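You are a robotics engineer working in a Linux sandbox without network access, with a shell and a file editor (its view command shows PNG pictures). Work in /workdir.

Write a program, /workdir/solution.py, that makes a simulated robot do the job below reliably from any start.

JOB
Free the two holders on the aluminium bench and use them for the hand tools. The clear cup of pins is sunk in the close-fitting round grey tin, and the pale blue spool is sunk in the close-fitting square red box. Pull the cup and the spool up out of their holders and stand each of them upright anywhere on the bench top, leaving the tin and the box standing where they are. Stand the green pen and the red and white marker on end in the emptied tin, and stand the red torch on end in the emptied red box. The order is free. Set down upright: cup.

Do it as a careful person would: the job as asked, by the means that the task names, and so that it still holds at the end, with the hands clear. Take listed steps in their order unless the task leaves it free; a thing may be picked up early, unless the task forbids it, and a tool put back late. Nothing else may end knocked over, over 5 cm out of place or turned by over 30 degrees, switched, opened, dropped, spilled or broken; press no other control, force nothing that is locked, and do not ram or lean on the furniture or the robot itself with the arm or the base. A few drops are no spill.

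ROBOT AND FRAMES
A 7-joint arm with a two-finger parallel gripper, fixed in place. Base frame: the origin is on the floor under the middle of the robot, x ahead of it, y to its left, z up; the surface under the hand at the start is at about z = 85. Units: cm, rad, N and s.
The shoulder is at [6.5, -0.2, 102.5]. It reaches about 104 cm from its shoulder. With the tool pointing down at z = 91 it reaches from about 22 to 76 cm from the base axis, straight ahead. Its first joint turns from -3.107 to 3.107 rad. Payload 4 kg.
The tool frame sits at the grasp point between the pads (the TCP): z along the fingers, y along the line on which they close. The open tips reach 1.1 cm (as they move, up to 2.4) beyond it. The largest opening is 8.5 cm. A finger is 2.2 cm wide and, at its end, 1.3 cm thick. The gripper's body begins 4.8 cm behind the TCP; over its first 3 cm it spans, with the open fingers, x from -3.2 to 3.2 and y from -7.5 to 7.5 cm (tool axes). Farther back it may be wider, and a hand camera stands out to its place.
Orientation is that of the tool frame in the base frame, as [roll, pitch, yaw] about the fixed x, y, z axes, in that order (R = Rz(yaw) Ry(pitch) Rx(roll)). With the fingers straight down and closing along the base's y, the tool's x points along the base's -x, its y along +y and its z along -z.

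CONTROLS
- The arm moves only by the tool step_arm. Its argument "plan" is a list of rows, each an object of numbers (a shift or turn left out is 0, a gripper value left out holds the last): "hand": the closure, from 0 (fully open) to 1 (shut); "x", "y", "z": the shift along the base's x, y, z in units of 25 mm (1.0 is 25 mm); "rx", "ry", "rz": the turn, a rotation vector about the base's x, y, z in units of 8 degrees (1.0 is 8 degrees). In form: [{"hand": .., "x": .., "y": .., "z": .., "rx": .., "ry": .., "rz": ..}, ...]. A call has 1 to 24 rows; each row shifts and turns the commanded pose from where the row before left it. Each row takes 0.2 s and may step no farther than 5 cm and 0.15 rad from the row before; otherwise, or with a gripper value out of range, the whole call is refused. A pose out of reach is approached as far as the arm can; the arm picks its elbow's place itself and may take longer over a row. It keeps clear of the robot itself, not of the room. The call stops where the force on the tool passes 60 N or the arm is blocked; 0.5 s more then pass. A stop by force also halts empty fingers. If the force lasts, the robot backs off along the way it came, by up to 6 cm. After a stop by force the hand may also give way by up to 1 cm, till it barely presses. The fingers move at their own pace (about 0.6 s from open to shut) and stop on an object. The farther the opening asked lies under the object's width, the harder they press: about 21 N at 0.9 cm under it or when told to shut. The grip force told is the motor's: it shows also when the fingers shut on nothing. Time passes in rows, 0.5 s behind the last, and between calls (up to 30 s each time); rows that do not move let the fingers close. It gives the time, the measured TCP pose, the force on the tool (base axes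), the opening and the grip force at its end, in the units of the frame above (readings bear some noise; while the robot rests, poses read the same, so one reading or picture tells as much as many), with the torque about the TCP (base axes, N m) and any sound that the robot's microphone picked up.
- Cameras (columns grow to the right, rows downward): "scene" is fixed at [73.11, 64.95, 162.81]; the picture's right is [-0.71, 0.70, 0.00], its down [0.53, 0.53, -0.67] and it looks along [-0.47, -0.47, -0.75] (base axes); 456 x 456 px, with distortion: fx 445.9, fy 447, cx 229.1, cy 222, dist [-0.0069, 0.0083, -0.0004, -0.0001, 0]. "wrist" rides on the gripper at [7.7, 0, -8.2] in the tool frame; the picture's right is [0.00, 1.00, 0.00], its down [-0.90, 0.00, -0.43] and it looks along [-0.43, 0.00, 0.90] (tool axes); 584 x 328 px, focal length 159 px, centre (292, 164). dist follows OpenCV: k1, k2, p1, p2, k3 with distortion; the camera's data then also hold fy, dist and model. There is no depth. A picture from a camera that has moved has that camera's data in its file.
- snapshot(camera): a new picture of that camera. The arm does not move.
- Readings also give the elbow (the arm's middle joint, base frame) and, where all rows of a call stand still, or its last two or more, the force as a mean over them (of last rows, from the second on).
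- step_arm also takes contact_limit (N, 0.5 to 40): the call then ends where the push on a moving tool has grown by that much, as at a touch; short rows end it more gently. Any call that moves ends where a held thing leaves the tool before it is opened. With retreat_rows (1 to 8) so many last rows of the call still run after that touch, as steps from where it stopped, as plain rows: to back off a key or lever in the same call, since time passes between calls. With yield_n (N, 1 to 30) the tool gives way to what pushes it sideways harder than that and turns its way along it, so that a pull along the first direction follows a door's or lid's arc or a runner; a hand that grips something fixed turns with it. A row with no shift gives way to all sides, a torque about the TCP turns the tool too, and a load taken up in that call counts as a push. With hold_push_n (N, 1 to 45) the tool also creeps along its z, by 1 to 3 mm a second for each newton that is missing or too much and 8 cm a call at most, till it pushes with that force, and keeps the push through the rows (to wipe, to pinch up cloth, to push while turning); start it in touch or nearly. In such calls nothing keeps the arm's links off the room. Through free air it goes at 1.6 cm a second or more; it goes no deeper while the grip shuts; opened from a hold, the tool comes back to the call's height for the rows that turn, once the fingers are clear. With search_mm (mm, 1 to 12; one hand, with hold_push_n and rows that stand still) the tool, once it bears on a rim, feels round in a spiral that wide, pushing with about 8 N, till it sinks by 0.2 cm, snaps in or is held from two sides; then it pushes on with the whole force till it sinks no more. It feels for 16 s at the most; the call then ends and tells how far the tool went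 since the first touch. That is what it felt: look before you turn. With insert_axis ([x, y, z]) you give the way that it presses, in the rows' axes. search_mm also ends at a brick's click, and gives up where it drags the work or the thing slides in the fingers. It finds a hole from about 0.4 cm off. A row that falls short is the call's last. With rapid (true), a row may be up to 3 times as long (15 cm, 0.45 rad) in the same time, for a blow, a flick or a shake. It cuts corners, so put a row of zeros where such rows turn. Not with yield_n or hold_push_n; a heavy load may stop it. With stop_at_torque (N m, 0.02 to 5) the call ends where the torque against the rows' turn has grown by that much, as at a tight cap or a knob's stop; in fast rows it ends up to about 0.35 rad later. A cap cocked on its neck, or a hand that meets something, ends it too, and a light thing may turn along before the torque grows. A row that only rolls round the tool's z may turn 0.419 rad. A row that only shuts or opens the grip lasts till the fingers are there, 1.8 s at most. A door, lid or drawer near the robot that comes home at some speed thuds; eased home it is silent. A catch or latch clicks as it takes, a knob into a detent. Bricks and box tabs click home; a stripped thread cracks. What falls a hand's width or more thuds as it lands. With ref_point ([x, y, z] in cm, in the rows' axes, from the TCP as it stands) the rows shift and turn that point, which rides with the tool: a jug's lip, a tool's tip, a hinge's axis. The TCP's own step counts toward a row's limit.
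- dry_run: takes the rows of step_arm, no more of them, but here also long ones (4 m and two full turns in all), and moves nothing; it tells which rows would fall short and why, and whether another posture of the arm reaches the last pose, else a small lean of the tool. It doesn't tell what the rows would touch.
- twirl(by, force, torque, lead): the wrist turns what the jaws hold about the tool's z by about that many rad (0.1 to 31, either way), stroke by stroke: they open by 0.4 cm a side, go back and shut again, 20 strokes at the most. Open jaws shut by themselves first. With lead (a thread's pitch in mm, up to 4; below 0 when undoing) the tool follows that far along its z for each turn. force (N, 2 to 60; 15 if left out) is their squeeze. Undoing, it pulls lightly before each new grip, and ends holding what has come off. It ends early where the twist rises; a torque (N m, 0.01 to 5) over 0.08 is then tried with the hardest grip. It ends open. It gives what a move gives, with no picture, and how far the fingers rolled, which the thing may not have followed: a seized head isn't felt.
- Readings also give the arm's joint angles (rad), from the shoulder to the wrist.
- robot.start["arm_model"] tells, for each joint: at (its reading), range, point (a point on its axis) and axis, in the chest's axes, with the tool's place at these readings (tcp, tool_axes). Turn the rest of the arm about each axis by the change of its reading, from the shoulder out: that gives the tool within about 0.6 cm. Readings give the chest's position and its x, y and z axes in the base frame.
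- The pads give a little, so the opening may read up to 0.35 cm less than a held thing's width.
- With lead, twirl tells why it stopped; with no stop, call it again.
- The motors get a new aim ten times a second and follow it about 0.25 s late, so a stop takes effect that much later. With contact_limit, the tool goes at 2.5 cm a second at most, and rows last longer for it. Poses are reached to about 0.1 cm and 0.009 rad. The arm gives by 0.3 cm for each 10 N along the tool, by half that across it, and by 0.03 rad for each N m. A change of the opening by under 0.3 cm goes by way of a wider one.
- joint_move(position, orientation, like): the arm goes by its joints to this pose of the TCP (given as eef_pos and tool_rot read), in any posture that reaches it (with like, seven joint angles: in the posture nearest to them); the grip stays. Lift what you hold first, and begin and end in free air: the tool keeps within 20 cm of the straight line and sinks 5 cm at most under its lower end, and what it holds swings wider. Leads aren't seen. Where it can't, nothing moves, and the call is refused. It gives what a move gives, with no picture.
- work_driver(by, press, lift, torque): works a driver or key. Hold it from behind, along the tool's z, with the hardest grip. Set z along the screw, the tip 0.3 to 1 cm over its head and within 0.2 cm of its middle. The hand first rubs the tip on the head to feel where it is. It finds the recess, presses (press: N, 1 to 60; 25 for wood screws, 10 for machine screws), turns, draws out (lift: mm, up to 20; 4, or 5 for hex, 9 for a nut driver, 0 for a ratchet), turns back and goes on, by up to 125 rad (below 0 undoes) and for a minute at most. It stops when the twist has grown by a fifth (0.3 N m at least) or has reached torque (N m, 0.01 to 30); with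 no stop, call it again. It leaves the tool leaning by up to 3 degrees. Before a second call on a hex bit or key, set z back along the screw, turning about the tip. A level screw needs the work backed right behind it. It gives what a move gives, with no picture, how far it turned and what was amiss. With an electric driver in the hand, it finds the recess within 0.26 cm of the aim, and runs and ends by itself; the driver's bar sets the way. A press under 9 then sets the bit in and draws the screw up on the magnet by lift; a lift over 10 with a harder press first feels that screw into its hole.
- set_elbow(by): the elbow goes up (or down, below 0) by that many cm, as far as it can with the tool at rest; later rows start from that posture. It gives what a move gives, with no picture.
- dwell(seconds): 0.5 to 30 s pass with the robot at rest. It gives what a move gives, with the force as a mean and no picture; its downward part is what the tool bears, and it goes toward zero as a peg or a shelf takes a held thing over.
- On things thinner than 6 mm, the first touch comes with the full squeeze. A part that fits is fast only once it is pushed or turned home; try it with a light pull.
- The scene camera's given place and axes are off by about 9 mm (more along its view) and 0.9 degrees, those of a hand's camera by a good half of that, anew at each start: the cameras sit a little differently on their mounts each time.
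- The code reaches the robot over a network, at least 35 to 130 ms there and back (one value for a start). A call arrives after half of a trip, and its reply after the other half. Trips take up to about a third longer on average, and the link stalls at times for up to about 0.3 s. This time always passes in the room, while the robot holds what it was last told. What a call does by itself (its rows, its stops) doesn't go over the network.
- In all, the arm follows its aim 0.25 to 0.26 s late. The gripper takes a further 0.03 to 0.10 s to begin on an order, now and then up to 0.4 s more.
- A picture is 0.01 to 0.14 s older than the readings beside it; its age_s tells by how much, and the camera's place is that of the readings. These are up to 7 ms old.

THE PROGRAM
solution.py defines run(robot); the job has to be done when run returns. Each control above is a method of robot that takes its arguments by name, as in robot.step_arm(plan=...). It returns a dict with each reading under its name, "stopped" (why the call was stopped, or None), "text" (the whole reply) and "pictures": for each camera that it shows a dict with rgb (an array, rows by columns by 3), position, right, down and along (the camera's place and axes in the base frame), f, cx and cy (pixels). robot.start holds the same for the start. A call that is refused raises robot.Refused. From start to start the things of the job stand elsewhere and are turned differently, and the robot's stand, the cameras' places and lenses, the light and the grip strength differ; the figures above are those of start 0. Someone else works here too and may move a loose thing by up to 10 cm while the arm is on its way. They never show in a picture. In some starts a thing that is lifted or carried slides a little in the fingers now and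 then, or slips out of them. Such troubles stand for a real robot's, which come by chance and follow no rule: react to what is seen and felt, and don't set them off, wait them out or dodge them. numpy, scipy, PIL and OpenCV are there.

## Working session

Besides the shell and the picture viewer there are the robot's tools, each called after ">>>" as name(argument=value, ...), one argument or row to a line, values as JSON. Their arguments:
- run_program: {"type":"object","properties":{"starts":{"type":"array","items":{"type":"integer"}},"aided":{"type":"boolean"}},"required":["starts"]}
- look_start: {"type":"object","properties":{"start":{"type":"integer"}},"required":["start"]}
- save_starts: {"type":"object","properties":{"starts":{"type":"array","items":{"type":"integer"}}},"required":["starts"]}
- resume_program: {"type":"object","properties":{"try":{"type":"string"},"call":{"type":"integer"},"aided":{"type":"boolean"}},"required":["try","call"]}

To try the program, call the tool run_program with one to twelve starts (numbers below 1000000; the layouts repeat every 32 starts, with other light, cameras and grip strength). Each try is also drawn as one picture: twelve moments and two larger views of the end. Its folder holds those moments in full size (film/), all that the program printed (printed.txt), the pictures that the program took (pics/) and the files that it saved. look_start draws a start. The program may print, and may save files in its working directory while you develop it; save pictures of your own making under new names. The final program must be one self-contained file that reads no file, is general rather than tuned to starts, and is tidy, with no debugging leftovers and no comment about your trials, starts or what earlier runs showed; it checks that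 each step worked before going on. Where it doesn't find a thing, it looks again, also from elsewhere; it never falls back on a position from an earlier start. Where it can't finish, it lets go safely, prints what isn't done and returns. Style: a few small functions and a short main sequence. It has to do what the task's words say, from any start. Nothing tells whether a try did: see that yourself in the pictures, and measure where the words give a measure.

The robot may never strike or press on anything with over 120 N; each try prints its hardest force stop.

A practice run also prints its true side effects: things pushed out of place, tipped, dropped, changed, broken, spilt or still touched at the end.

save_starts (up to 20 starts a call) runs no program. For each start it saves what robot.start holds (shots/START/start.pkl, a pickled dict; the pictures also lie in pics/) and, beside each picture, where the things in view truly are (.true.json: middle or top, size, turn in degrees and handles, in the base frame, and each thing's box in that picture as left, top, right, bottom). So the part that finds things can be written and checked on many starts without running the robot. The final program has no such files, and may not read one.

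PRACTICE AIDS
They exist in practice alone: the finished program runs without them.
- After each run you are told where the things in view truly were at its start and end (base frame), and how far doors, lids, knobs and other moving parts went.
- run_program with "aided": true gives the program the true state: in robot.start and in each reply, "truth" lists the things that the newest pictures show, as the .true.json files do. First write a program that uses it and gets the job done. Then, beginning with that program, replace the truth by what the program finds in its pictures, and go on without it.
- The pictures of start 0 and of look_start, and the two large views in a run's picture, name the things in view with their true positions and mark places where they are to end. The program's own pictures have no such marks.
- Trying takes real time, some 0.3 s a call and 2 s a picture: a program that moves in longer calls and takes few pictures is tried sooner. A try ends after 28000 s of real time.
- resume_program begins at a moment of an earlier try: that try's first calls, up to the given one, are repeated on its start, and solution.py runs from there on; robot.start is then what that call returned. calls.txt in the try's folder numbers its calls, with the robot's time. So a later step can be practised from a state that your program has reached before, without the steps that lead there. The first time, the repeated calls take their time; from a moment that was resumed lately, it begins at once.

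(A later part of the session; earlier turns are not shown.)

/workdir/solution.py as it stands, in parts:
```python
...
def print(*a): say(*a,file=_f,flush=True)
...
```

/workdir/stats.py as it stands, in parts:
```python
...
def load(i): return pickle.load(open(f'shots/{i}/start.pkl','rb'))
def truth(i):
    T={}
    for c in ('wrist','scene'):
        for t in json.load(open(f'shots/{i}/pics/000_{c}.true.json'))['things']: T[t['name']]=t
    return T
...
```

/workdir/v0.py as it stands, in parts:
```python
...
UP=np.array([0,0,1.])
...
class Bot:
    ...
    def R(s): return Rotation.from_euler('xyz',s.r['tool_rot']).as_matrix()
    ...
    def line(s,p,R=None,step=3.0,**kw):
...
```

>>> run_program(
  starts=[0,1,2,4,5,6],
  aided=true,
)

```text
start 0: the program ran to its end; ended at 57 s after 32 calls; force stops 0; side effects: none; picture: runs/008_start0/film.png
truly, at the start (base frame, cm): pin cup middle [33.6, 37.1, 89.7], turned -45.0 degrees; aluminium bench top top [47.0, 36.9, 85.0], turned -45.0 degrees; sleeving spool middle [49.1, 31.5, 90.1], turned -45.0 degrees; marker pen middle [16.0, 47.5, 85.9], turned 16.0 degrees; scrap tin middle [33.6, 37.1, 88.5], turned -45.0 degrees; pen middle [2.0, 40.2, 85.5], turned 68.0 degrees; torch middle [55.6, 7.7, 87.2], turned -169.0 degrees; reject box middle [49.1, 31.5, 87.9], turned -45.0 degrees; hopper lid middle [16.8, 68.2, 99.0], turned to -0.0 degrees (shut 0.0, open 112.0)
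truly, at the end (base frame, cm): pin cup middle [44.2, 47.7, 89.3], turned -45.0 degrees; aluminium bench top top [47.0, 36.9, 85.0], turned -45.0 degrees; sleeving spool middle [49.1, 31.5, 90.1], turned -45.0 degrees; marker pen middle [16.0, 47.5, 85.9], turned 16.0 degrees; scrap tin middle [33.6, 37.1, 88.5], turned -45.0 degrees; pen middle [35.0, 36.5, 90.7], turned 152.0 degrees; torch middle [55.6, 7.7, 87.2], turned -169.0 degrees; reject box middle [49.1, 31.5, 87.9], turned -45.0 degrees; hopper lid middle [16.8, 68.2, 99.0], turned to -0.0 degrees (shut 0.0, open 112.0)
truly, parts that move: hopper lid turns from 0 (shut) to 112 (open) degrees: -0 at the start, -0 to -0 on the way, -0 at the end; backlight button slides from 0 (shut) to 4 (open) mm: -0 at the start, -0 to -0 on the way, -0 at the end; shake button slides from 0 (shut) to 4 (open) mm: -0 at the start, -0 to -0 on the way, -0 at the end; feed button slides from 0 (shut) to 4 (open) mm: -0 at the start, -0 to -0 on the way, -0 at the end
e 0.5 end 1 lean 18.824710018240072
pen held [35.0, 36.5, 90.7] 48
pen end [1.5 0.2 5.3] 48 [85.1, 96.3]

start 1: the program ran to its end; ended at 64 s after 34 calls; force stops 0; side effects: none; picture: runs/008_start1/film.png
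truly, at the start (base frame, cm): pin cup middle [35.2, 21.1, 89.7], turned -45.0 degrees; aluminium bench top top [43.5, 40.5, 85.0], turned -45.0 degrees; sleeving spool middle [50.8, 15.4, 90.1], turned -45.0 degrees; marker pen middle [45.9, 45.5, 85.9], turned -3.0 degrees; scrap tin middle [35.2, 21.1, 88.5], turned -45.0 degrees; pen middle [13.9, 38.7, 85.5], turned -28.0 degrees; torch middle [30.2, 9.7, 87.2], turned -65.0 degrees; reject box middle [50.8, 15.4, 87.9], turned -45.0 degrees
truly, at the end (base frame, cm): pin cup middle [31.3, 35.7, 89.3], turned -46.0 degrees; aluminium bench top top [43.5, 40.5, 85.0], turned -45.0 degrees; sleeving spool middle [50.8, 15.4, 90.1], turned -45.0 degrees; marker pen middle [45.9, 45.5, 85.9], turned -3.0 degrees; scrap tin middle [35.2, 21.1, 88.5], turned -45.0 degrees; pen middle [34.1, 22.2, 90.7], turned -28.0 degrees; torch middle [30.2, 9.7, 87.2], turned -65.0 degrees; reject box middle [50.8, 15.4, 87.9], turned -45.0 degrees; light curtain test rod middle [71.9, 30.2, 89.6], turned -45.0 degrees; pressed parts dish middle [68.9, 5.3, 85.4], turned -45.0 degrees
truly, parts that move: hopper lid turns from 0 (shut) to 112 (open) degrees: -0 at the start, -0 to -0 on the way, -0 at the end; feed button slides from 0 (shut) to 4 (open) mm: -0 at the start, -0 to -0 on the way, -0 at the end
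e 1.2 end 1 lean 13.216324063790612
pen held [34.1, 22.2, 90.7] 50
pen end [1.6 0.  5.3] 50 [85.0, 96.4]

start 2: the program ran to its end; ended at 68 s after 35 calls; force stops 0; side effects: none; picture: runs/008_start2/film.png
truly, at the start (base frame, cm): pin cup middle [33.7, 37.1, 89.7], turned -45.0 degrees; aluminium bench top top [40.0, 44.0, 85.0], turned -45.0 degrees; sleeving spool middle [49.2, 31.4, 90.1], turned -45.0 degrees; marker pen middle [42.0, 61.0, 85.9], turned 47.0 degrees; scrap tin middle [33.7, 37.1, 88.5], turned -45.0 degrees; pen middle [2.1, 46.3, 85.5], turned 43.0 degrees; torch middle [26.4, 19.4, 87.2], turned 113.0 degrees; reject box middle [49.2, 31.4, 87.9], turned -45.0 degrees
truly, at the end (base frame, cm): pin cup middle [26.6, 50.1, 89.3], turned -45.0 degrees; aluminium bench top top [40.0, 44.0, 85.0], turned -45.0 degrees; sleeving spool middle [49.2, 31.4, 90.1], turned -45.0 degrees; marker pen middle [42.0, 61.0, 85.9], turned 47.0 degrees; scrap tin middle [33.7, 37.1, 88.5], turned -45.0 degrees; pen middle [-0.5, 52.6, 85.5], turned 40.0 degrees; torch middle [26.4, 19.4, 87.2], turned 113.0 degrees; reject box middle [49.2, 31.4, 87.9], turned -45.0 degrees; hopper lid middle [9.8, 75.2, 99.0], turned to -0.0 degrees (shut 0.0, open 112.0)
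truly, parts that move: hopper lid turns from 0 (shut) to 112 (open) degrees: -0 at the start, -0 to -0 on the way, -0 at the end; backlight button slides from 0 (shut) to 4 (open) mm: -0 at the start, -0 to -0 on the way, -0 at the end; shake button slides from 0 (shut) to 4 (open) mm: -0 at the start, -0 to -0 on the way, -0 at the end; feed button slides from 0 (shut) to 4 (open) mm: -0 at the start, -0 to -0 on the way, -0 at the end
e 1.9 end 1 lean 7.3386063362362375
pen held [-0.5, 52.6, 85.5] 162
pen end [-37.4  -3.7   0.1] 162 [84.9, 86.2]

start 4: the program ran to its end; ended at 58 s after 32 calls; force stops 0; side effects: none; picture: runs/008_start4/film.png
truly, at the start (base frame, cm): pin cup middle [48.5, 27.3, 89.7], turned -45.0 degrees; aluminium bench top top [47.0, 36.9, 85.0], turned -45.0 degrees; sleeving spool middle [64.1, 21.7, 90.1], turned -45.0 degrees; marker pen middle [32.6, 64.9, 85.9], turned -85.0 degrees; scrap tin middle [48.5, 27.3, 88.5], turned -45.0 degrees; pen middle [14.1, 44.7, 85.5], turned -44.0 degrees; torch middle [61.7, 0.7, 87.2], turned -31.0 degrees; reject box middle [64.1, 21.7, 87.9], turned -45.0 degrees; hopper lid middle [16.8, 68.2, 99.0], turned to -0.0 degrees (shut 0.0, open 112.0)
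truly, at the end (base frame, cm): pin cup middle [59.0, 37.8, 89.3], turned -45.0 degrees; aluminium bench top top [47.0, 36.9, 85.0], turned -45.0 degrees; sleeving spool middle [64.1, 21.7, 90.1], turned -45.0 degrees; marker pen middle [32.6, 64.9, 85.9], turned -85.0 degrees; scrap tin middle [48.5, 27.3, 88.5], turned -45.0 degrees; pen middle [7.8, 50.7, 85.5], turned -44.0 degrees; torch middle [61.7, 0.7, 87.2], turned -31.0 degrees; reject box middle [64.1, 21.7, 87.9], turned -45.0 degrees; light curtain test rod middle [85.2, 36.4, 89.6], turned -45.0 degrees
truly, parts that move: hopper lid turns from 0 (shut) to 112 (open) degrees: -0 at the start, -0 to -0 on the way, -0 at the end; backlight button slides from 0 (shut) to 4 (open) mm: -0 at the start, -0 to -0 on the way, -0 at the end; shake button slides from 0 (shut) to 4 (open) mm: -0 at the start, -0 to -0 on the way, -0 at the end; feed button slides from 0 (shut) to 4 (open) mm: -0 at the start, -0 to -0 on the way, -0 at the end
e 0.5 end -1 lean 18.824710018240072
pen held [7.8, 50.7, 85.5] 0
pen end [-40.6 -23.5   0.1] 0 [85.0, 86.0]

start 5: the program ran to its end; ended at 57 s after 33 calls; force stops 0; side effects: none; picture: runs/008_start5/film.png
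truly, at the start (base frame, cm): pin cup middle [50.5, 27.3, 89.7], turned -45.0 degrees; aluminium bench top top [47.0, 44.0, 85.0], turned -45.0 degrees; sleeving spool middle [66.0, 21.7, 90.1], turned -45.0 degrees; marker pen middle [51.1, 48.5, 85.9], turned 57.0 degrees; scrap tin middle [50.5, 27.3, 88.5], turned -45.0 degrees; pen middle [39.2, 35.5, 85.5], turned 157.0 degrees; torch middle [63.9, -13.8, 87.2], turned -156.0 degrees; reject box middle [66.0, 21.7, 87.9], turned -45.0 degrees; pressed parts dish middle [72.5, 8.9, 85.4], turned -45.0 degrees
truly, at the end (base frame, cm): pin cup middle [50.5, 12.2, 89.3], turned -45.0 degrees; aluminium bench top top [47.0, 44.0, 85.0], turned -45.0 degrees; sleeving spool middle [66.0, 21.7, 90.1], turned -45.0 degrees; marker pen middle [51.1, 48.5, 85.9], turned 57.0 degrees; scrap tin middle [50.6, 27.2, 88.5], turned -45.0 degrees; pen middle [52.0, 24.6, 92.3], turned -67.0 degrees; torch middle [63.9, -13.8, 87.2], turned -156.0 degrees; reject box middle [66.0, 21.7, 87.9], turned -45.0 degrees; pressed parts dish middle [72.5, 8.9, 85.4], turned -45.0 degrees; light curtain test rod middle [87.2, 36.5, 89.6], turned -45.0 degrees
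truly, parts that move: hopper lid turns from 0 (shut) to 112 (open) degrees: -0 at the start, -0 to -0 on the way, -0 at the end
e 1.2 end -1 lean 13.216324063790612
pen held [52.0, 24.6, 92.3] 76
pen end [ 3.1 -0.1  6.9] 76 [85.3, 99.4]

start 6: the program ran to its end; ended at 54 s after 32 calls; force stops 0; side effects: none; picture: runs/008_start6/film.png
truly, at the start (base frame, cm): pin cup middle [41.6, 27.5, 89.7], turned -45.0 degrees; aluminium bench top top [47.0, 44.0, 85.0], turned -45.0 degrees; sleeving spool middle [57.1, 21.8, 90.1], turned -45.0 degrees; marker pen middle [35.3, 59.4, 85.9], turned 161.0 degrees; scrap tin middle [41.6, 27.5, 88.5], turned -45.0 degrees; pen middle [17.2, 32.3, 85.5], turned 86.0 degrees; torch middle [46.9, 14.5, 87.2], turned 176.0 degrees; reject box middle [57.1, 21.8, 87.9], turned -45.0 degrees
truly, at the end (base frame, cm): pin cup middle [52.2, 37.9, 89.3], turned -45.0 degrees; aluminium bench top top [47.0, 44.0, 85.0], turned -45.0 degrees; sleeving spool middle [57.1, 21.8, 90.1], turned -45.0 degrees; marker pen middle [35.3, 59.4, 85.9], turned 161.0 degrees; scrap tin middle [41.6, 27.5, 88.5], turned -45.0 degrees; pen middle [31.2, 40.4, 85.5], turned 107.0 degrees; torch middle [46.9, 14.5, 87.2], turned 176.0 degrees; reject box middle [57.1, 21.8, 87.9], turned -45.0 degrees; pressed parts dish middle [72.5, 8.9, 85.4], turned -45.0 degrees; light curtain test rod middle [78.3, 36.6, 89.6], turned -45.0 degrees
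truly, parts that move: hopper lid turns from 0 (shut) to 112 (open) degrees: -0 at the start, -0 to -0 on the way, -0 at the end; shake button slides from 0 (shut) to 4 (open) mm: -0 at the start, -0 to -0 on the way, -0 at the end; feed button slides from 0 (shut) to 4 (open) mm: -0 at the start, -0 to -0 on the way, -0 at the end
e 1.9 end -1 lean 7.3386063362362375
pen held [31.2, 40.4, 85.5] 18
pen end [16.4  2.6  0.1] 18 [84.9, 86.2]
```

```bash
cd /workdir; cat > rect.py <<'E'
import pickle,numpy as np,cv2
L=pickle.load(open('runs/004_start0/log.pkl','rb'))
def proj(c,P):
    d=P-c['position']; z=d@c['along']; return np.stack([c['cx']+c['f']*(d@c['right'])/z,c['cy']+c['f']*(d@c['down'])/z],-1)
rows=[]
for idx,name,z in ((6,'torch',86.9),(5,'torch',86.9),(8,'marker pen',85.9),(10,'pen',85.5)):
    c=L[idx][1]['pictures']['wrist']; t=[t for t in L[idx][1]['truth'] if t['name']==name][0]
    a=np.radians(t['yaw']); ax=np.array([np.cos(a),np.sin(a),0]); n=np.array([ax[1],-ax[0],0])
    u,v=np.meshgrid(np.arange(-10,10,1/70),np.arange(-3,3,1/70))
    P=np.array([*t['centre'][:2],z])+u[...,None]*ax+v[...,None]*n
    m=proj(c,P).astype(np.float32); im=cv2.remap(c['rgb'],m[...,0],m[...,1],cv2.INTER_CUBIC)
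    for k in range(-10,11): cv2.line(im,((k+10)*70,0),((k+10)*70,20),(255,255,0),1); cv2.putText(im,str(k),((k+10)*70+2,34),0,0.45,(255,255,0),1)
    for k in range(-3,4): cv2.line(im,(0,(k+3)*70),(25,(k+3)*70),(255,255,0),1)
    rows.append(im if 'torch' in name else np.vstack([im[:40],im[110:310]]))
cv2.imwrite('pics/a.png',np.vstack(rows)[:,:,::-1])
c=L[1][1]['pictures']['wrist']; im=cv2.resize(c['rgb'][170:328,130:454],None,fx=5,fy=5,interpolation=cv2.INTER_CUBIC)
cam=dict(position=np.array([7.7,0,-8.2]),right=np.array([0,1.,0]),down=np.array([-.9024,0,-.4308]),along=np.array([-.4308,0,.9024]),f=159,cx=292,cy=164)
for s in(-1,1):
  for x in (-1.1,1.1):
    for y in (4.265,5.5):
      for z in (1.07,-2.7):
        p=(proj(cam,np.array([x,s*y,z]))-[130,170])*5; cv2.circle(im,(int(p[0]),int(p[1])),3,(255,255,0),-1)
cv2.imwrite('pics/b.png',im[:,:,::-1])
E
python3 rect.py
```

```text
(no output)
```

View /workdir/pics/a.png

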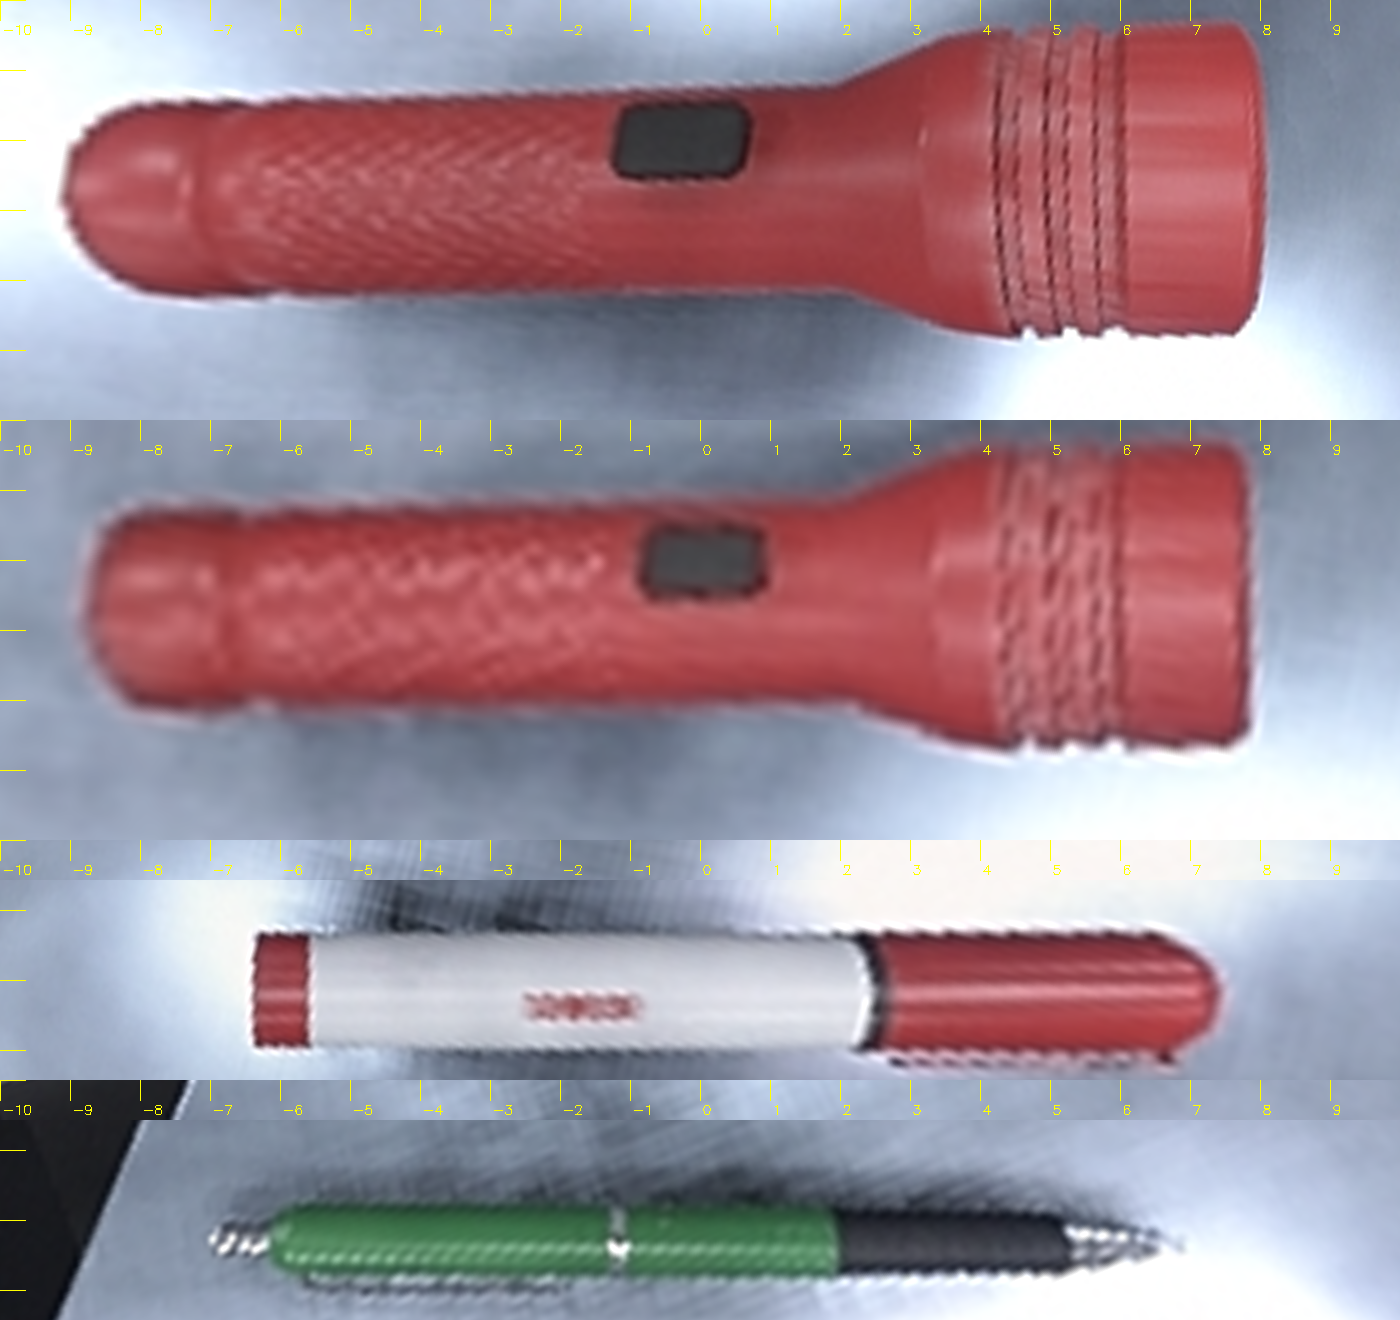

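View /workdir/pics/b.png

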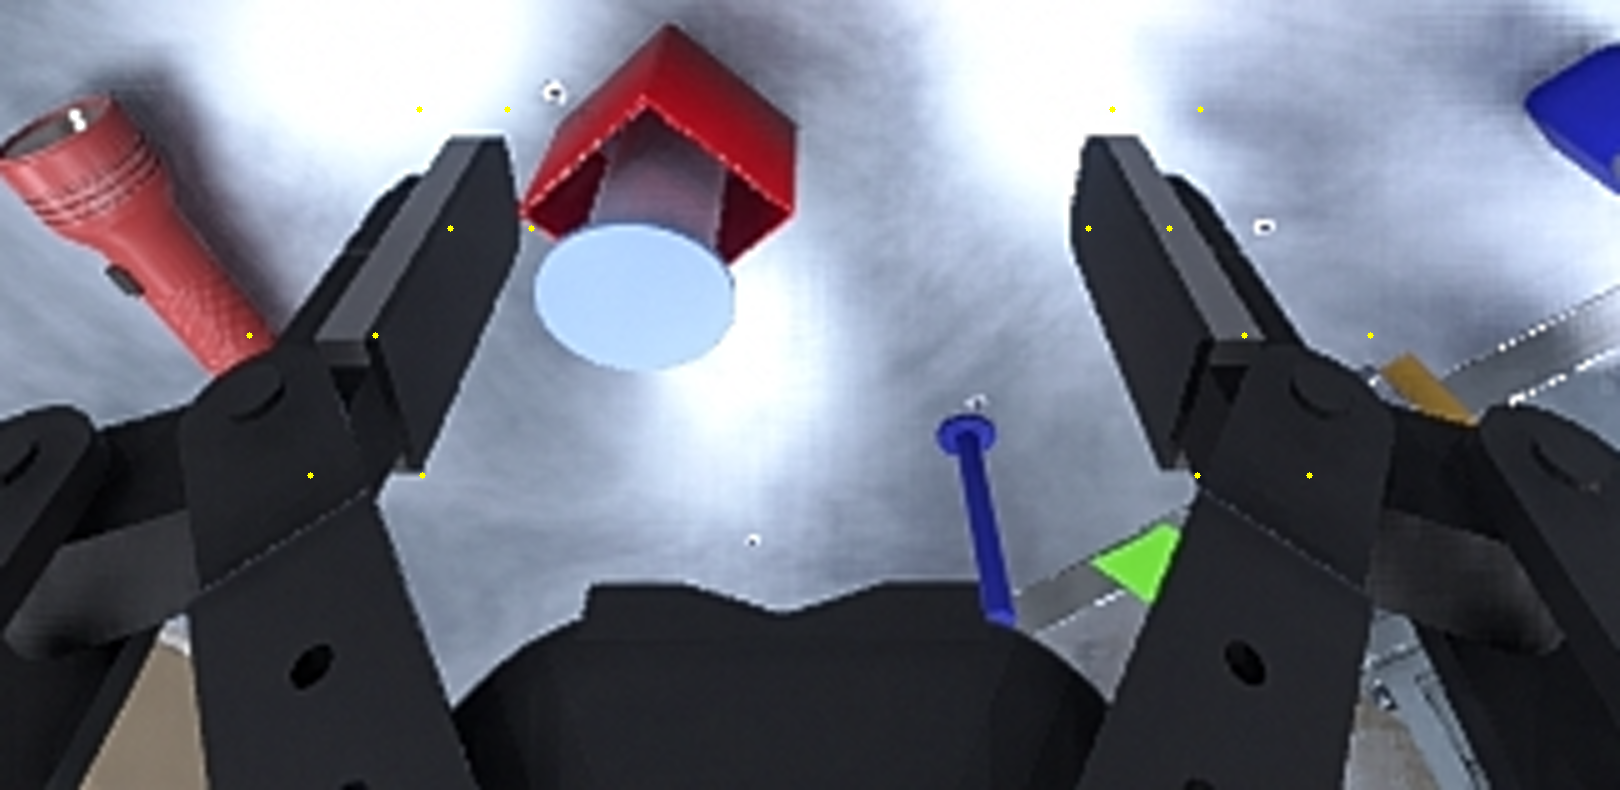

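```bash
cd /workdir; cat > per.py <<'E'
import numpy as np, cv2
from collections import namedtuple
from scipy.ndimage import map_coordinates
BENCH=85.0; UP=np.array([0,0,1.]); SHOULDER=np.array([6.5,0,102.5])
def unit(v): return v/np.linalg.norm(v,axis=-1,keepdims=True)
def heading(a):
    a=np.asarray(a,float); return np.stack([np.cos(a),np.sin(a),0*a],-1)
def ramp(x,lo,hi): return np.clip((x-lo)/(hi-lo),0,1)

class View:
    def __init__(s,pic,shift=np.zeros(3)):
        s.axes=np.array([pic['right'],pic['down'],pic['along']]); s.position=pic['position']+shift@s.axes
        s.f=np.array([pic['f'],pic.get('fy',pic['f'])]); s.c=np.array([pic['cx'],pic['cy']])-0.5
        s.dist=np.array(pic.get('dist',np.zeros(5)),float); s.rgb=pic['rgb']
        r,g,b=np.moveaxis(pic['rgb'].astype(np.float32)+8,-1,0)
        s.maps=dict(red=ramp(1-np.maximum(g,b)/r,0.15,0.45),green=ramp(1-np.maximum(r,b)/g,0.03,0.22),
                    dark=-np.log((r+g+b)/3)/0.3, blue=np.log(b/r)/0.1)
    def project(s,P):
        d=(P-s.position)@s.axes.T; u=d[...,:2]/np.maximum(d[...,2:],1e-3)
        r2=np.minimum((u*u).sum(-1,keepdims=True),1)
        return s.c+s.f*u*(1+s.dist[0]*r2+s.dist[1]*r2*r2)
    def read(s,name,P):
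        uv=s.project(P); return map_coordinates(s.maps[name],[uv[...,1],uv[...,0]],order=1,cval=np.nan)
    def contrast(s,name,inner,outer):
        return np.nan_to_num(np.clip(s.read(name,inner)-s.read(name,outer),-1,1))
    def pixel(s,P): return np.linalg.norm(P-s.position,axis=-1)/s.f[0]

def climb(score,x,spread,rounds=9,n=150):
    rng=np.random.default_rng(0); x=np.array(x,float)
    for k in range(rounds):
        X=x+rng.normal(size=(n,len(x)))*np.array(spread)*0.7**k; X[0]=x
        x=X[np.argsort(-score(X))[:6]].mean(0)
    return x,float(score(x[None])[0])

Tool=namedtuple('Tool','name length lying slope bands')
TORCH=Tool('torch',16.7,1.93,0.06,[('red',-8.35,2.4,1.45),('red',4.4,8.35,2.2)])
MARKER=Tool('marker pen',13.5,0.88,0.0,[('red',-6.75,-5.9,0.82),('red',2.3,6.75,0.9)])
PEN=Tool('pen',14.2,0.5,0.0,[('dark',-5.3,-2.0,0.5),('green',-2.0,6.1,0.5)])

def tool_score(view,tool,centre,axis,slack=0.0):
    ray=unit(centre-view.position); side=np.cross(axis,ray); sine=np.maximum(np.linalg.norm(side,axis=-1,keepdims=True),0.3); side=side/sine
    cot=np.abs((axis*ray).sum(-1,keepdims=True))/sine
    gap=np.maximum(1.1*view.pixel(centre),slack)[:,None]
    scores=[]
    for colour,a,b,r in tool.bands:
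        s=np.linspace(a,b,int((b-a)/0.8)+3)[1:-1]
        mid=centre[:,None]+s[:,None]*axis[:,None]
        inner=np.maximum(r-gap,0)*side; outer=(r+gap)*side
        e=[view.contrast(colour,mid+k*inner[:,None],mid+k*outer[:,None]) for k in (-1,1)]
        edge=(np.minimum(*e)*0.5+0.25*(e[0]+e[1])).mean(1)
        ends=[]
        for t,k in ((a,-1),(b,1)):
            if colour=='dark' or (tool is TORCH and abs(t)<8): continue
            ends.append(view.contrast(colour,centre+(t-k*np.minimum(gap/sine,(b-a)/2))*axis,centre+(t+k*(gap/sine+r*cot))*axis))
        scores.append(0.7*edge+0.3*np.mean(ends,0) if ends else edge)
    w=np.sqrt([b-a for _,a,b,_ in tool.bands])
    return w@np.array(scores)/w.sum()

def lying(tool,X):
    return np.c_[X[:,:2],np.full(len(X),BENCH+tool.lying)],unit(heading(X[:,2])+tool.slope*UP)

def grid(z,step,near=None,radius=16):
    x,y=np.meshgrid(np.arange(-25,100,step),np.arange(-45,95,step)); P=np.stack([x,y,0*x+z],-1).reshape(-1,3)
    d=np.linalg.norm((P-SHOULDER)[:,:2],axis=1); keep=(d>17)&(d<90)
    if near is not None: keep&=np.linalg.norm(P[:,:2]-near[:2],axis=1)<radius
    return P[keep]

def best_peak(score,X,spread,tries=3):
    s=score(X,0.5); found=[]
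    for _ in range(tries):
        i=s.argmax(); x,_=climb(lambda Y:score(Y,0.4),X[i],spread,4,80); found.append(climb(lambda Y:score(Y,0),x,np.array(spread)*0.6))
        s=np.where(np.linalg.norm(X[:,:2]-X[i,:2],axis=1)<2,-9,s)
    return max(found,key=lambda f:f[1])

def find_tool(view,tool,near=None):
    colour,a,b,_=tool.bands[-1]; P=grid(BENCH+tool.lying,0.6,near); P=P[view.read(colour,P)>0.4]
    if not len(P): return None,0
    yaw=np.tile(np.radians(np.arange(0,360,7.5)),len(P)); X=np.c_[np.repeat(P,48,0)[:,:2]-(a+b)/2*heading(yaw)[:,:2],yaw]
    return best_peak(lambda Y,k:tool_score(view,tool,*lying(tool,Y),k),X,[0.5,0.5,0.08])

Holder=namedtuple('Holder','name colour half height square')
TIN=Holder('scrap tin','dark',3.73,7.0,False); BOX=Holder('reject box','red',3.9,5.7,True)
def holder_score(view,h,X,slack=0.0):
    if h.square:
        a=X[:,2:]+np.repeat(np.arange(4)*np.pi/2,8); t=np.tile(np.linspace(-0.85,0.85,8),4)[:,None]
        n=heading(a); rim=h.half*(n+t*np.cross(UP,n))
    else:
        n=heading(np.linspace(0,2*np.pi,40,endpoint=False))[None]; rim=h.half*n
    P=np.c_[X[:,:2],np.full(len(X),BENCH)][:,None]+rim
    facing=((view.position-P)*n).sum(-1)/np.linalg.norm((view.position-P)[...,:2],axis=-1).clip(5)
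    P=P+UP*(h.height*(facing<0 if h.square else ramp(facing,0.3,-0.3)))[...,None]
    gap=np.maximum(1.2*view.pixel(P),slack)[...,None]
    return view.contrast(h.colour,P-gap*n,P+gap*n).mean(1)
def find_holder(view,h,near=None):
    P=grid(BENCH+h.height/2,0.7,near)
    if h.square:
        P=P[np.fmax(view.read('red',P),view.read('red',P-UP*h.height/2))>-1]
        P=P[np.nan_to_num(np.mean([view.read('red',P+3*heading(a)) for a in np.arange(8)*np.pi/4],0))>0.2]
    else: P=P[np.isfinite(view.read('dark',P))]
    if not len(P): return None,0
    yaws=np.radians(np.arange(0,90,15)) if h.square else [0]
    X=np.c_[np.repeat(P,len(yaws),0)[:,:2],np.tile(yaws,len(P))]
    return best_peak(lambda Y,k:holder_score(view,h,Y,k),X,[0.5,0.5,0.1*h.square])

def finger_edges(w):
    y=w/2; P=[];N=[]
    def edge(a,b,n,k):
        for t in np.linspace(0.1,0.9,k):
            for s in (1,-1): P.append((np.array(a)*(1-t)+np.array(b)*t)*[1,s,1]); N.append(np.array(n)*[1,s,1])
    A,Z=FA,FZ
    edge((A,y+.05,Z),(A,y+.6,Z),(0.8,0,0.6),6)
    edge((A,y,Z),(-A,y,Z),(0,-1,0),6)
    edge((-A,y,Z),(-A,y,Z-3.7),(0,-1,0),8)
    edge((A,y+FT,Z),(A,y+FT,Z-0.7),(0,1,0),2)
    return np.array(P),np.array(N,float)
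FA,FZ,FT=1.05,1.0,0.7
def calibrate(pic,tool_p,tool_R,w):
    v=View(pic); P,N=finger_edges(w); P=tool_p+P@tool_R.T; N=N@tool_R.T
    def score(X,gap):
        Q=P-(X@v.axes)[:,None]; return np.clip((v.read('dark',Q-gap*N)-v.read('dark',Q+gap*N))/4,0,1).mean(1)
    x,_=climb(lambda X:score(X,0.3),np.zeros(3),[0.5,0.5,0.5],6,400)
    return climb(lambda X:score(X,0.08),x,[0.15]*3,8,200)
E
cat > t1.py <<'E'
from per import *
from stats import load,truth
from scipy.spatial.transform import Rotation
import time,sys
for i in range(40):
    s=load(i); T=truth(i); out='%2d'%i; t0=time.time()
    v=View(s['pictures']['scene'])
    for th in (TIN,BOX,TORCH,MARKER,PEN):
        x,sc=(find_holder if isinstance(th,Holder) else find_tool)(v,th); t=T[th.name]
        m=90 if th is BOX else 360
        dy=(np.degrees(x[2])-t['yaw']-(180 if th is PEN else 0)+m/2)%m-m/2
        out+=' |%5.1f %5.1f %4.0f %.2f'%(*(x[:2]-t['centre'][:2]),0 if th is TIN else dy,sc)
    c,sc=calibrate(s['pictures']['wrist'],np.array(s['eef_pos']),Rotation.from_euler('xyz',s['tool_rot']).as_matrix(),s['width'])
    print(out,np.round(c,2),'%.2f'%sc,'%.1fs'%(time.time()-t0))
E
python3 t1.py
```

```text
 0 | -1.0  -1.5    0 1.00 | -0.8  -1.7    0 0.64 | -1.0  -2.1    1 0.87 | -1.5  -1.4   -0 0.79 | -1.4  -1.7   -3 0.76 [ 0.18 -0.42 -0.5 ] 0.85 3.0s
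 1 | -1.0   3.0    0 0.87 | -1.0   3.0   -1 0.57 | -1.4   3.5    1 0.84 | -1.5   3.8   -1 0.85 | -2.1   4.2   -2 0.93 [-0.11  0.24 -0.37] 0.63 2.3s
 2 |  0.6  -1.0    0 0.85 |  0.2  -0.9   -1 0.44 |  0.5  -0.6    0 0.81 |  0.8  -1.2   -1 0.87 |  0.8  -0.6   -4 0.81 [ 0.14 -0.03 -0.13] 0.71 2.1s
 3 | -0.5  -1.0    0 0.90 | -0.5  -0.7    0 0.42 | -0.4  -0.7    1 0.71 | -0.6  -1.0   -1 0.85 | -0.7  -0.7   -3 0.64 [-0.24 -0.17  1.01] 0.65 2.0s
 4 | -0.8   1.0    0 0.97 | -0.6   0.7   -2 0.60 | -1.3   0.5   -0 0.77 | -0.5   3.0   -1 0.73 | -1.5   2.5   -0 0.92 [-0.52 -0.37 -0.93] 0.71 2.3s
 5 |  1.0  -0.4    0 0.89 |  1.0  -0.3   -0 0.54 |  0.5  -0.9    1 0.85 |  0.9  -0.3    0 0.82 |  0.6  -0.7    1 0.63 [-0.11 -0.03 -0.56] 0.76 2.2s
 6 | -2.5   1.2    0 0.99 | -2.1   1.8    4 0.40 | -2.3   1.2    2 0.82 | -3.2   1.6    0 0.85 | -2.8   1.2   -1 0.76 [-0.13  0.23  0.13] 0.87 2.5s
 7 | -0.7   1.8    0 0.92 | -0.3   1.6    0 0.64 | -1.8   1.1   -1 0.72 | -0.4   2.3   -2 0.91 | -0.8   2.6    0 0.92 [-0.14 -0.37 -0.15] 0.60 2.8s
 8 | -1.5  -2.1    0 0.64 | -7.6   2.1   18 0.37 | -0.7  -1.5    1 0.68 | 45.5  -4.7  108 0.50 | -0.0  -2.3   -0 0.69 [-0.13  0.09 -0.73] 0.84 2.8s
 9 |  0.2   0.7    0 0.97 | -0.1   0.7   -1 0.49 | -0.0   1.0    1 0.90 |  0.1   0.3   -1 0.94 |  0.0   0.6   -1 0.86 [-0.33 -0.19 -0.4 ] 0.61 2.6s
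10 | -0.2   0.7    0 0.89 |  0.3   0.8    1 0.57 |  0.2   0.4    1 0.84 | -0.4   1.8    0 0.77 | -1.2   1.6    1 0.95 [-0.18 -0.29 -0.03] 0.73 2.4s
11 |  1.7  -2.5    0 1.00 |  2.1  -2.6    2 0.53 |  1.7  -3.2    1 0.67 |  1.6  -2.1   -1 0.83 |  1.4  -2.6    0 0.89 [-0.29  0.21  0.59] 0.52 2.7s
12 | -2.2  -1.1    0 0.99 | -2.5 -29.9    9 0.34 | -1.7  -0.9    2 0.78 | -2.7  -1.2    1 0.83 | -2.1  -1.2    1 0.86 [ 0.28 -0.31  0.16] 0.60 3.2s
13 |  1.6  -1.1    0 0.88 |  1.6  -1.7   -0 0.48 |  2.1  -2.2   -1 0.79 |  1.5  -1.0   -1 0.82 |  1.6  -0.9    0 0.97 [ 0.36  0.3  -0.65] 0.68 3.2s
14 | -1.4  -0.7    0 0.93 | -1.5  -0.6   -2 0.65 | -1.7  -0.1    1 0.75 | -1.9  -0.6   -0 0.85 | -1.9  -0.4   -6 0.63 [ 0.15 -0.68 -0.29] 0.78 3.4s
15 |  1.9  -1.9    0 0.90 |  1.7  -1.9   -1 0.57 |  1.5  -1.7   -1 0.80 |  2.2  -1.4   -1 0.74 |  2.5  -1.9   -0 0.82 [ 0.01 -0.32 -0.87] 0.49 3.0s
16 |  1.2  -2.1    0 0.91 |  1.8  -2.4   -0 0.61 |  1.9  -3.1   -0 0.87 |  1.3  -2.0   -1 0.87 |  1.1  -1.5   -2 0.73 [-0.06  0.38 -0.59] 0.63 3.4s
17 | -3.0   2.5    0 0.70 | -2.4   2.8   -0 0.46 | -2.2   3.9    1 0.72 | -1.1   1.5    1 0.81 | -1.8   1.9   -2 0.82 [ 0.14 -0.11  0.16] 0.75 3.0s
18 | -0.2   0.5    0 0.97 |-21.2 -19.5   -4 0.33 | -0.3   1.2    0 0.66 |  0.5   0.2   -0 0.91 |  0.3   0.9   -1 0.86 [ 0.12  0.21 -0.6 ] 0.91 2.1s
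19 | -0.9   0.3    0 0.81 |  0.3  -0.5    9 0.35 | -0.8   0.3    0 0.56 | -0.5   0.1    0 0.83 | -0.4   0.3   -1 0.86 [ 0.13 -0.13  0.26] 0.62 2.9s
20 |  0.6   0.5    0 0.95 |  1.0   0.5    1 0.73 |  0.6   0.9   -1 0.86 |  0.8   0.3   -1 0.86 |  0.6   0.6   -0 0.94 [-0.18 -0.22 -0.28] 0.91 3.7s
21 |  0.8  -0.8    0 0.98 |  1.0  -0.5    0 0.41 |  0.7  -0.5    0 0.68 |  0.4  -0.2    0 0.84 |  0.4  -0.4   -4 0.71 [-0.53  0.59  0.47] 0.79 3.3s
22 | -0.5  -0.8    0 1.00 | -0.6  -0.8   -3 0.56 | -0.9  -0.4    1 0.77 | -0.4  -0.9    1 0.78 | -0.3  -0.8   -1 0.84 [-0.34 -0.07  1.41] 0.71 2.9s
23 |  0.5  -0.0    0 0.89 |  1.0   0.1   -0 0.72 |  0.3  -0.2    1 0.65 |  0.3   0.2    0 0.79 |  0.0  -0.3    1 0.80 [-0.29  0.3   0.1 ] 0.63 3.3s
24 | -2.1  -0.3    0 1.00 | -1.5   0.1   -0 0.49 | -2.2  -0.9    1 0.76 | -2.6  -0.0    1 0.80 | -2.3   0.3    0 0.88 [ 0.43  0.36 -0.69] 0.92 2.8s
25 | -0.5  -1.6    0 0.90 | -0.4  -1.6    1 0.43 | -0.0  -1.5    2 0.77 | -0.5  -1.7    0 0.90 | -0.5  -2.0   -2 0.80 [ 0.35 -1.   -0.38] 0.72 2.0s
26 | -0.8  -2.1    0 0.92 | -0.4  -1.9    1 0.54 | -0.7  -2.2    0 0.69 | -0.7  -1.8    1 0.86 | -0.7  -2.0   -0 0.83 [-0.27  0.02 -0.15] 0.64 2.7s
27 |  0.6   1.6    0 0.97 |  0.2   1.3    0 0.45 |  0.4   1.5    1 0.64 |  1.2   0.9    0 0.78 |  1.3   1.7   -3 0.74 [-0.11  0.04 -0.08] 0.79 3.0s
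28 |  1.6   1.1    0 0.69 |  1.0   1.1   -1 0.42 |  2.2   1.8    1 0.72 |  1.9   1.7    1 0.93 |  1.6   1.4   -1 0.87 [-0.09 -0.05  0.71] 0.81 2.5s
29 | -2.1  -0.9    0 1.00 | -1.9  -1.1   -0 0.57 | -2.7  -0.6    0 0.59 | -1.7  -0.6   -2 0.85 | -2.4  -0.5   -1 0.93 [ 0.2  -0.25  0.32] 0.60 2.3s
30 |  3.2  -0.8    0 0.70 |  1.6  -0.0   -1 0.39 |  3.4   0.1    1 0.55 |  3.8  -1.3   -0 0.83 |  3.0  -0.9    1 0.81 [-0.09 -0.61  0.12] 0.66 2.2s
31 |  1.1   0.5    0 0.96 |  1.1   0.4    0 0.54 |  1.1   0.4    1 0.73 |  1.0   0.0   -0 0.81 |  1.1   0.4    1 0.82 [ 0.1  -0.25  0.64] 0.80 2.1s
32 | -0.1   0.9    0 1.00 | -0.2   0.6   -1 0.49 | -1.5   1.4    1 0.62 | -0.1   1.0   -1 0.84 | -0.1   1.1    0 0.88 [-0.29 -0.33  1.  ] 0.80 3.0s
33 |  1.0  -1.2    0 0.90 |-17.0  -2.8  -21 0.29 |  0.9  -1.0    1 0.80 |  0.6  -0.6    1 0.90 |  0.6  -1.0    0 0.86 [ 0.3  -0.32 -0.41] 0.63 1.9s
34 | -0.3   2.0    0 0.97 | -0.6   2.0    1 0.61 | -0.1   2.6    1 0.63 | -0.4   1.2   -2 0.86 |  0.4   1.6   -0 0.91 [ 0.01 -0.23 -1.5 ] 0.52 3.0s
35 |  0.7   0.5    0 0.89 |  1.1   0.4    1 0.64 |  0.8   0.2    1 0.73 |  0.5   0.3   -1 0.87 |  0.3   0.6   -4 0.60 [0.26 0.03 0.37] 0.62 3.2s
36 |  0.8   0.6    0 0.83 |  0.7   0.4   -1 0.56 |  0.3   0.5    0 0.72 |  1.0   1.7   -2 0.84 |  0.6   1.4    0 0.94 [-0.43 -0.01 -0.05] 0.60 2.9s
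37 | -0.6   0.3    0 0.66 |  0.1   0.3    0 0.36 | -1.0   1.4    1 0.62 | -0.0  -0.7   -0 0.86 |  0.6  -0.5   -0 0.86 [ 0.08 -0.36  0.26] 0.85 2.8s
38 | -1.1  -1.3    0 0.91 | -0.9  -1.0    1 0.65 | -1.3  -1.2    1 0.88 | -1.6  -1.1   -0 0.86 | -1.9  -1.3   -2 0.76 [-0.55  0.   -0.45] 0.82 2.2s
39 |  1.7   3.2    0 0.85 |  1.9   3.5    2 0.53 |  2.2   4.1   -0 0.64 |  2.1   2.7    0 0.80 |  1.9   2.5   -1 0.75 [-0.43 -0.12  0.12] 0.71 2.5s
```

```bash
cd /workdir; cat > t2.py <<'E'
from per import *
import per
from stats import load,truth
from scipy.spatial.transform import Rotation
rows=[]
for i in (0,3,15,34,22,11):
    s=load(i); R=Rotation.from_euler('xyz',s['tool_rot']).as_matrix(); p=np.array(s['eef_pos'])
    c,sc=calibrate(s['pictures']['wrist'],p,R,s['width']); v=View(s['pictures']['wrist'],c)
    im=cv2.resize(v.rgb[180:280,180:404],None,fx=4,fy=4,interpolation=cv2.INTER_CUBIC)
    for u in v.project(p+finger_edges(s['width'])[0]@R.T): cv2.circle(im,tuple(np.round((u-[180,180]+0.5)*4).astype(int)),2,(255,255,0),-1)
    rows.append(im); print(i,s['pictures']['wrist']['f'],R.T@(s['pictures']['wrist']['position']-p),s['width'])
cv2.imwrite('pics/a.png',np.vstack([np.hstack(rows[k:k+2]) for k in (0,2,4)])[:,:,::-1])
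E
python3 t2.py
```

```text
0 159.0 [ 7.61001974  0.0517065  -8.10997078] 8.53
3 159.0 [ 7.77004605  0.0801837  -8.0799539 ] 8.53
15 159.0 [ 7.58384381  0.05788161 -8.07515094] 8.54
34 159.0 [ 7.79997492  0.0413354  -8.07001751] 8.53
22 159.0 [ 7.65384481 -0.068756   -8.10529656] 8.49
11 159.0 [ 7.74992752 -0.12130575 -8.07005008] 8.5
```

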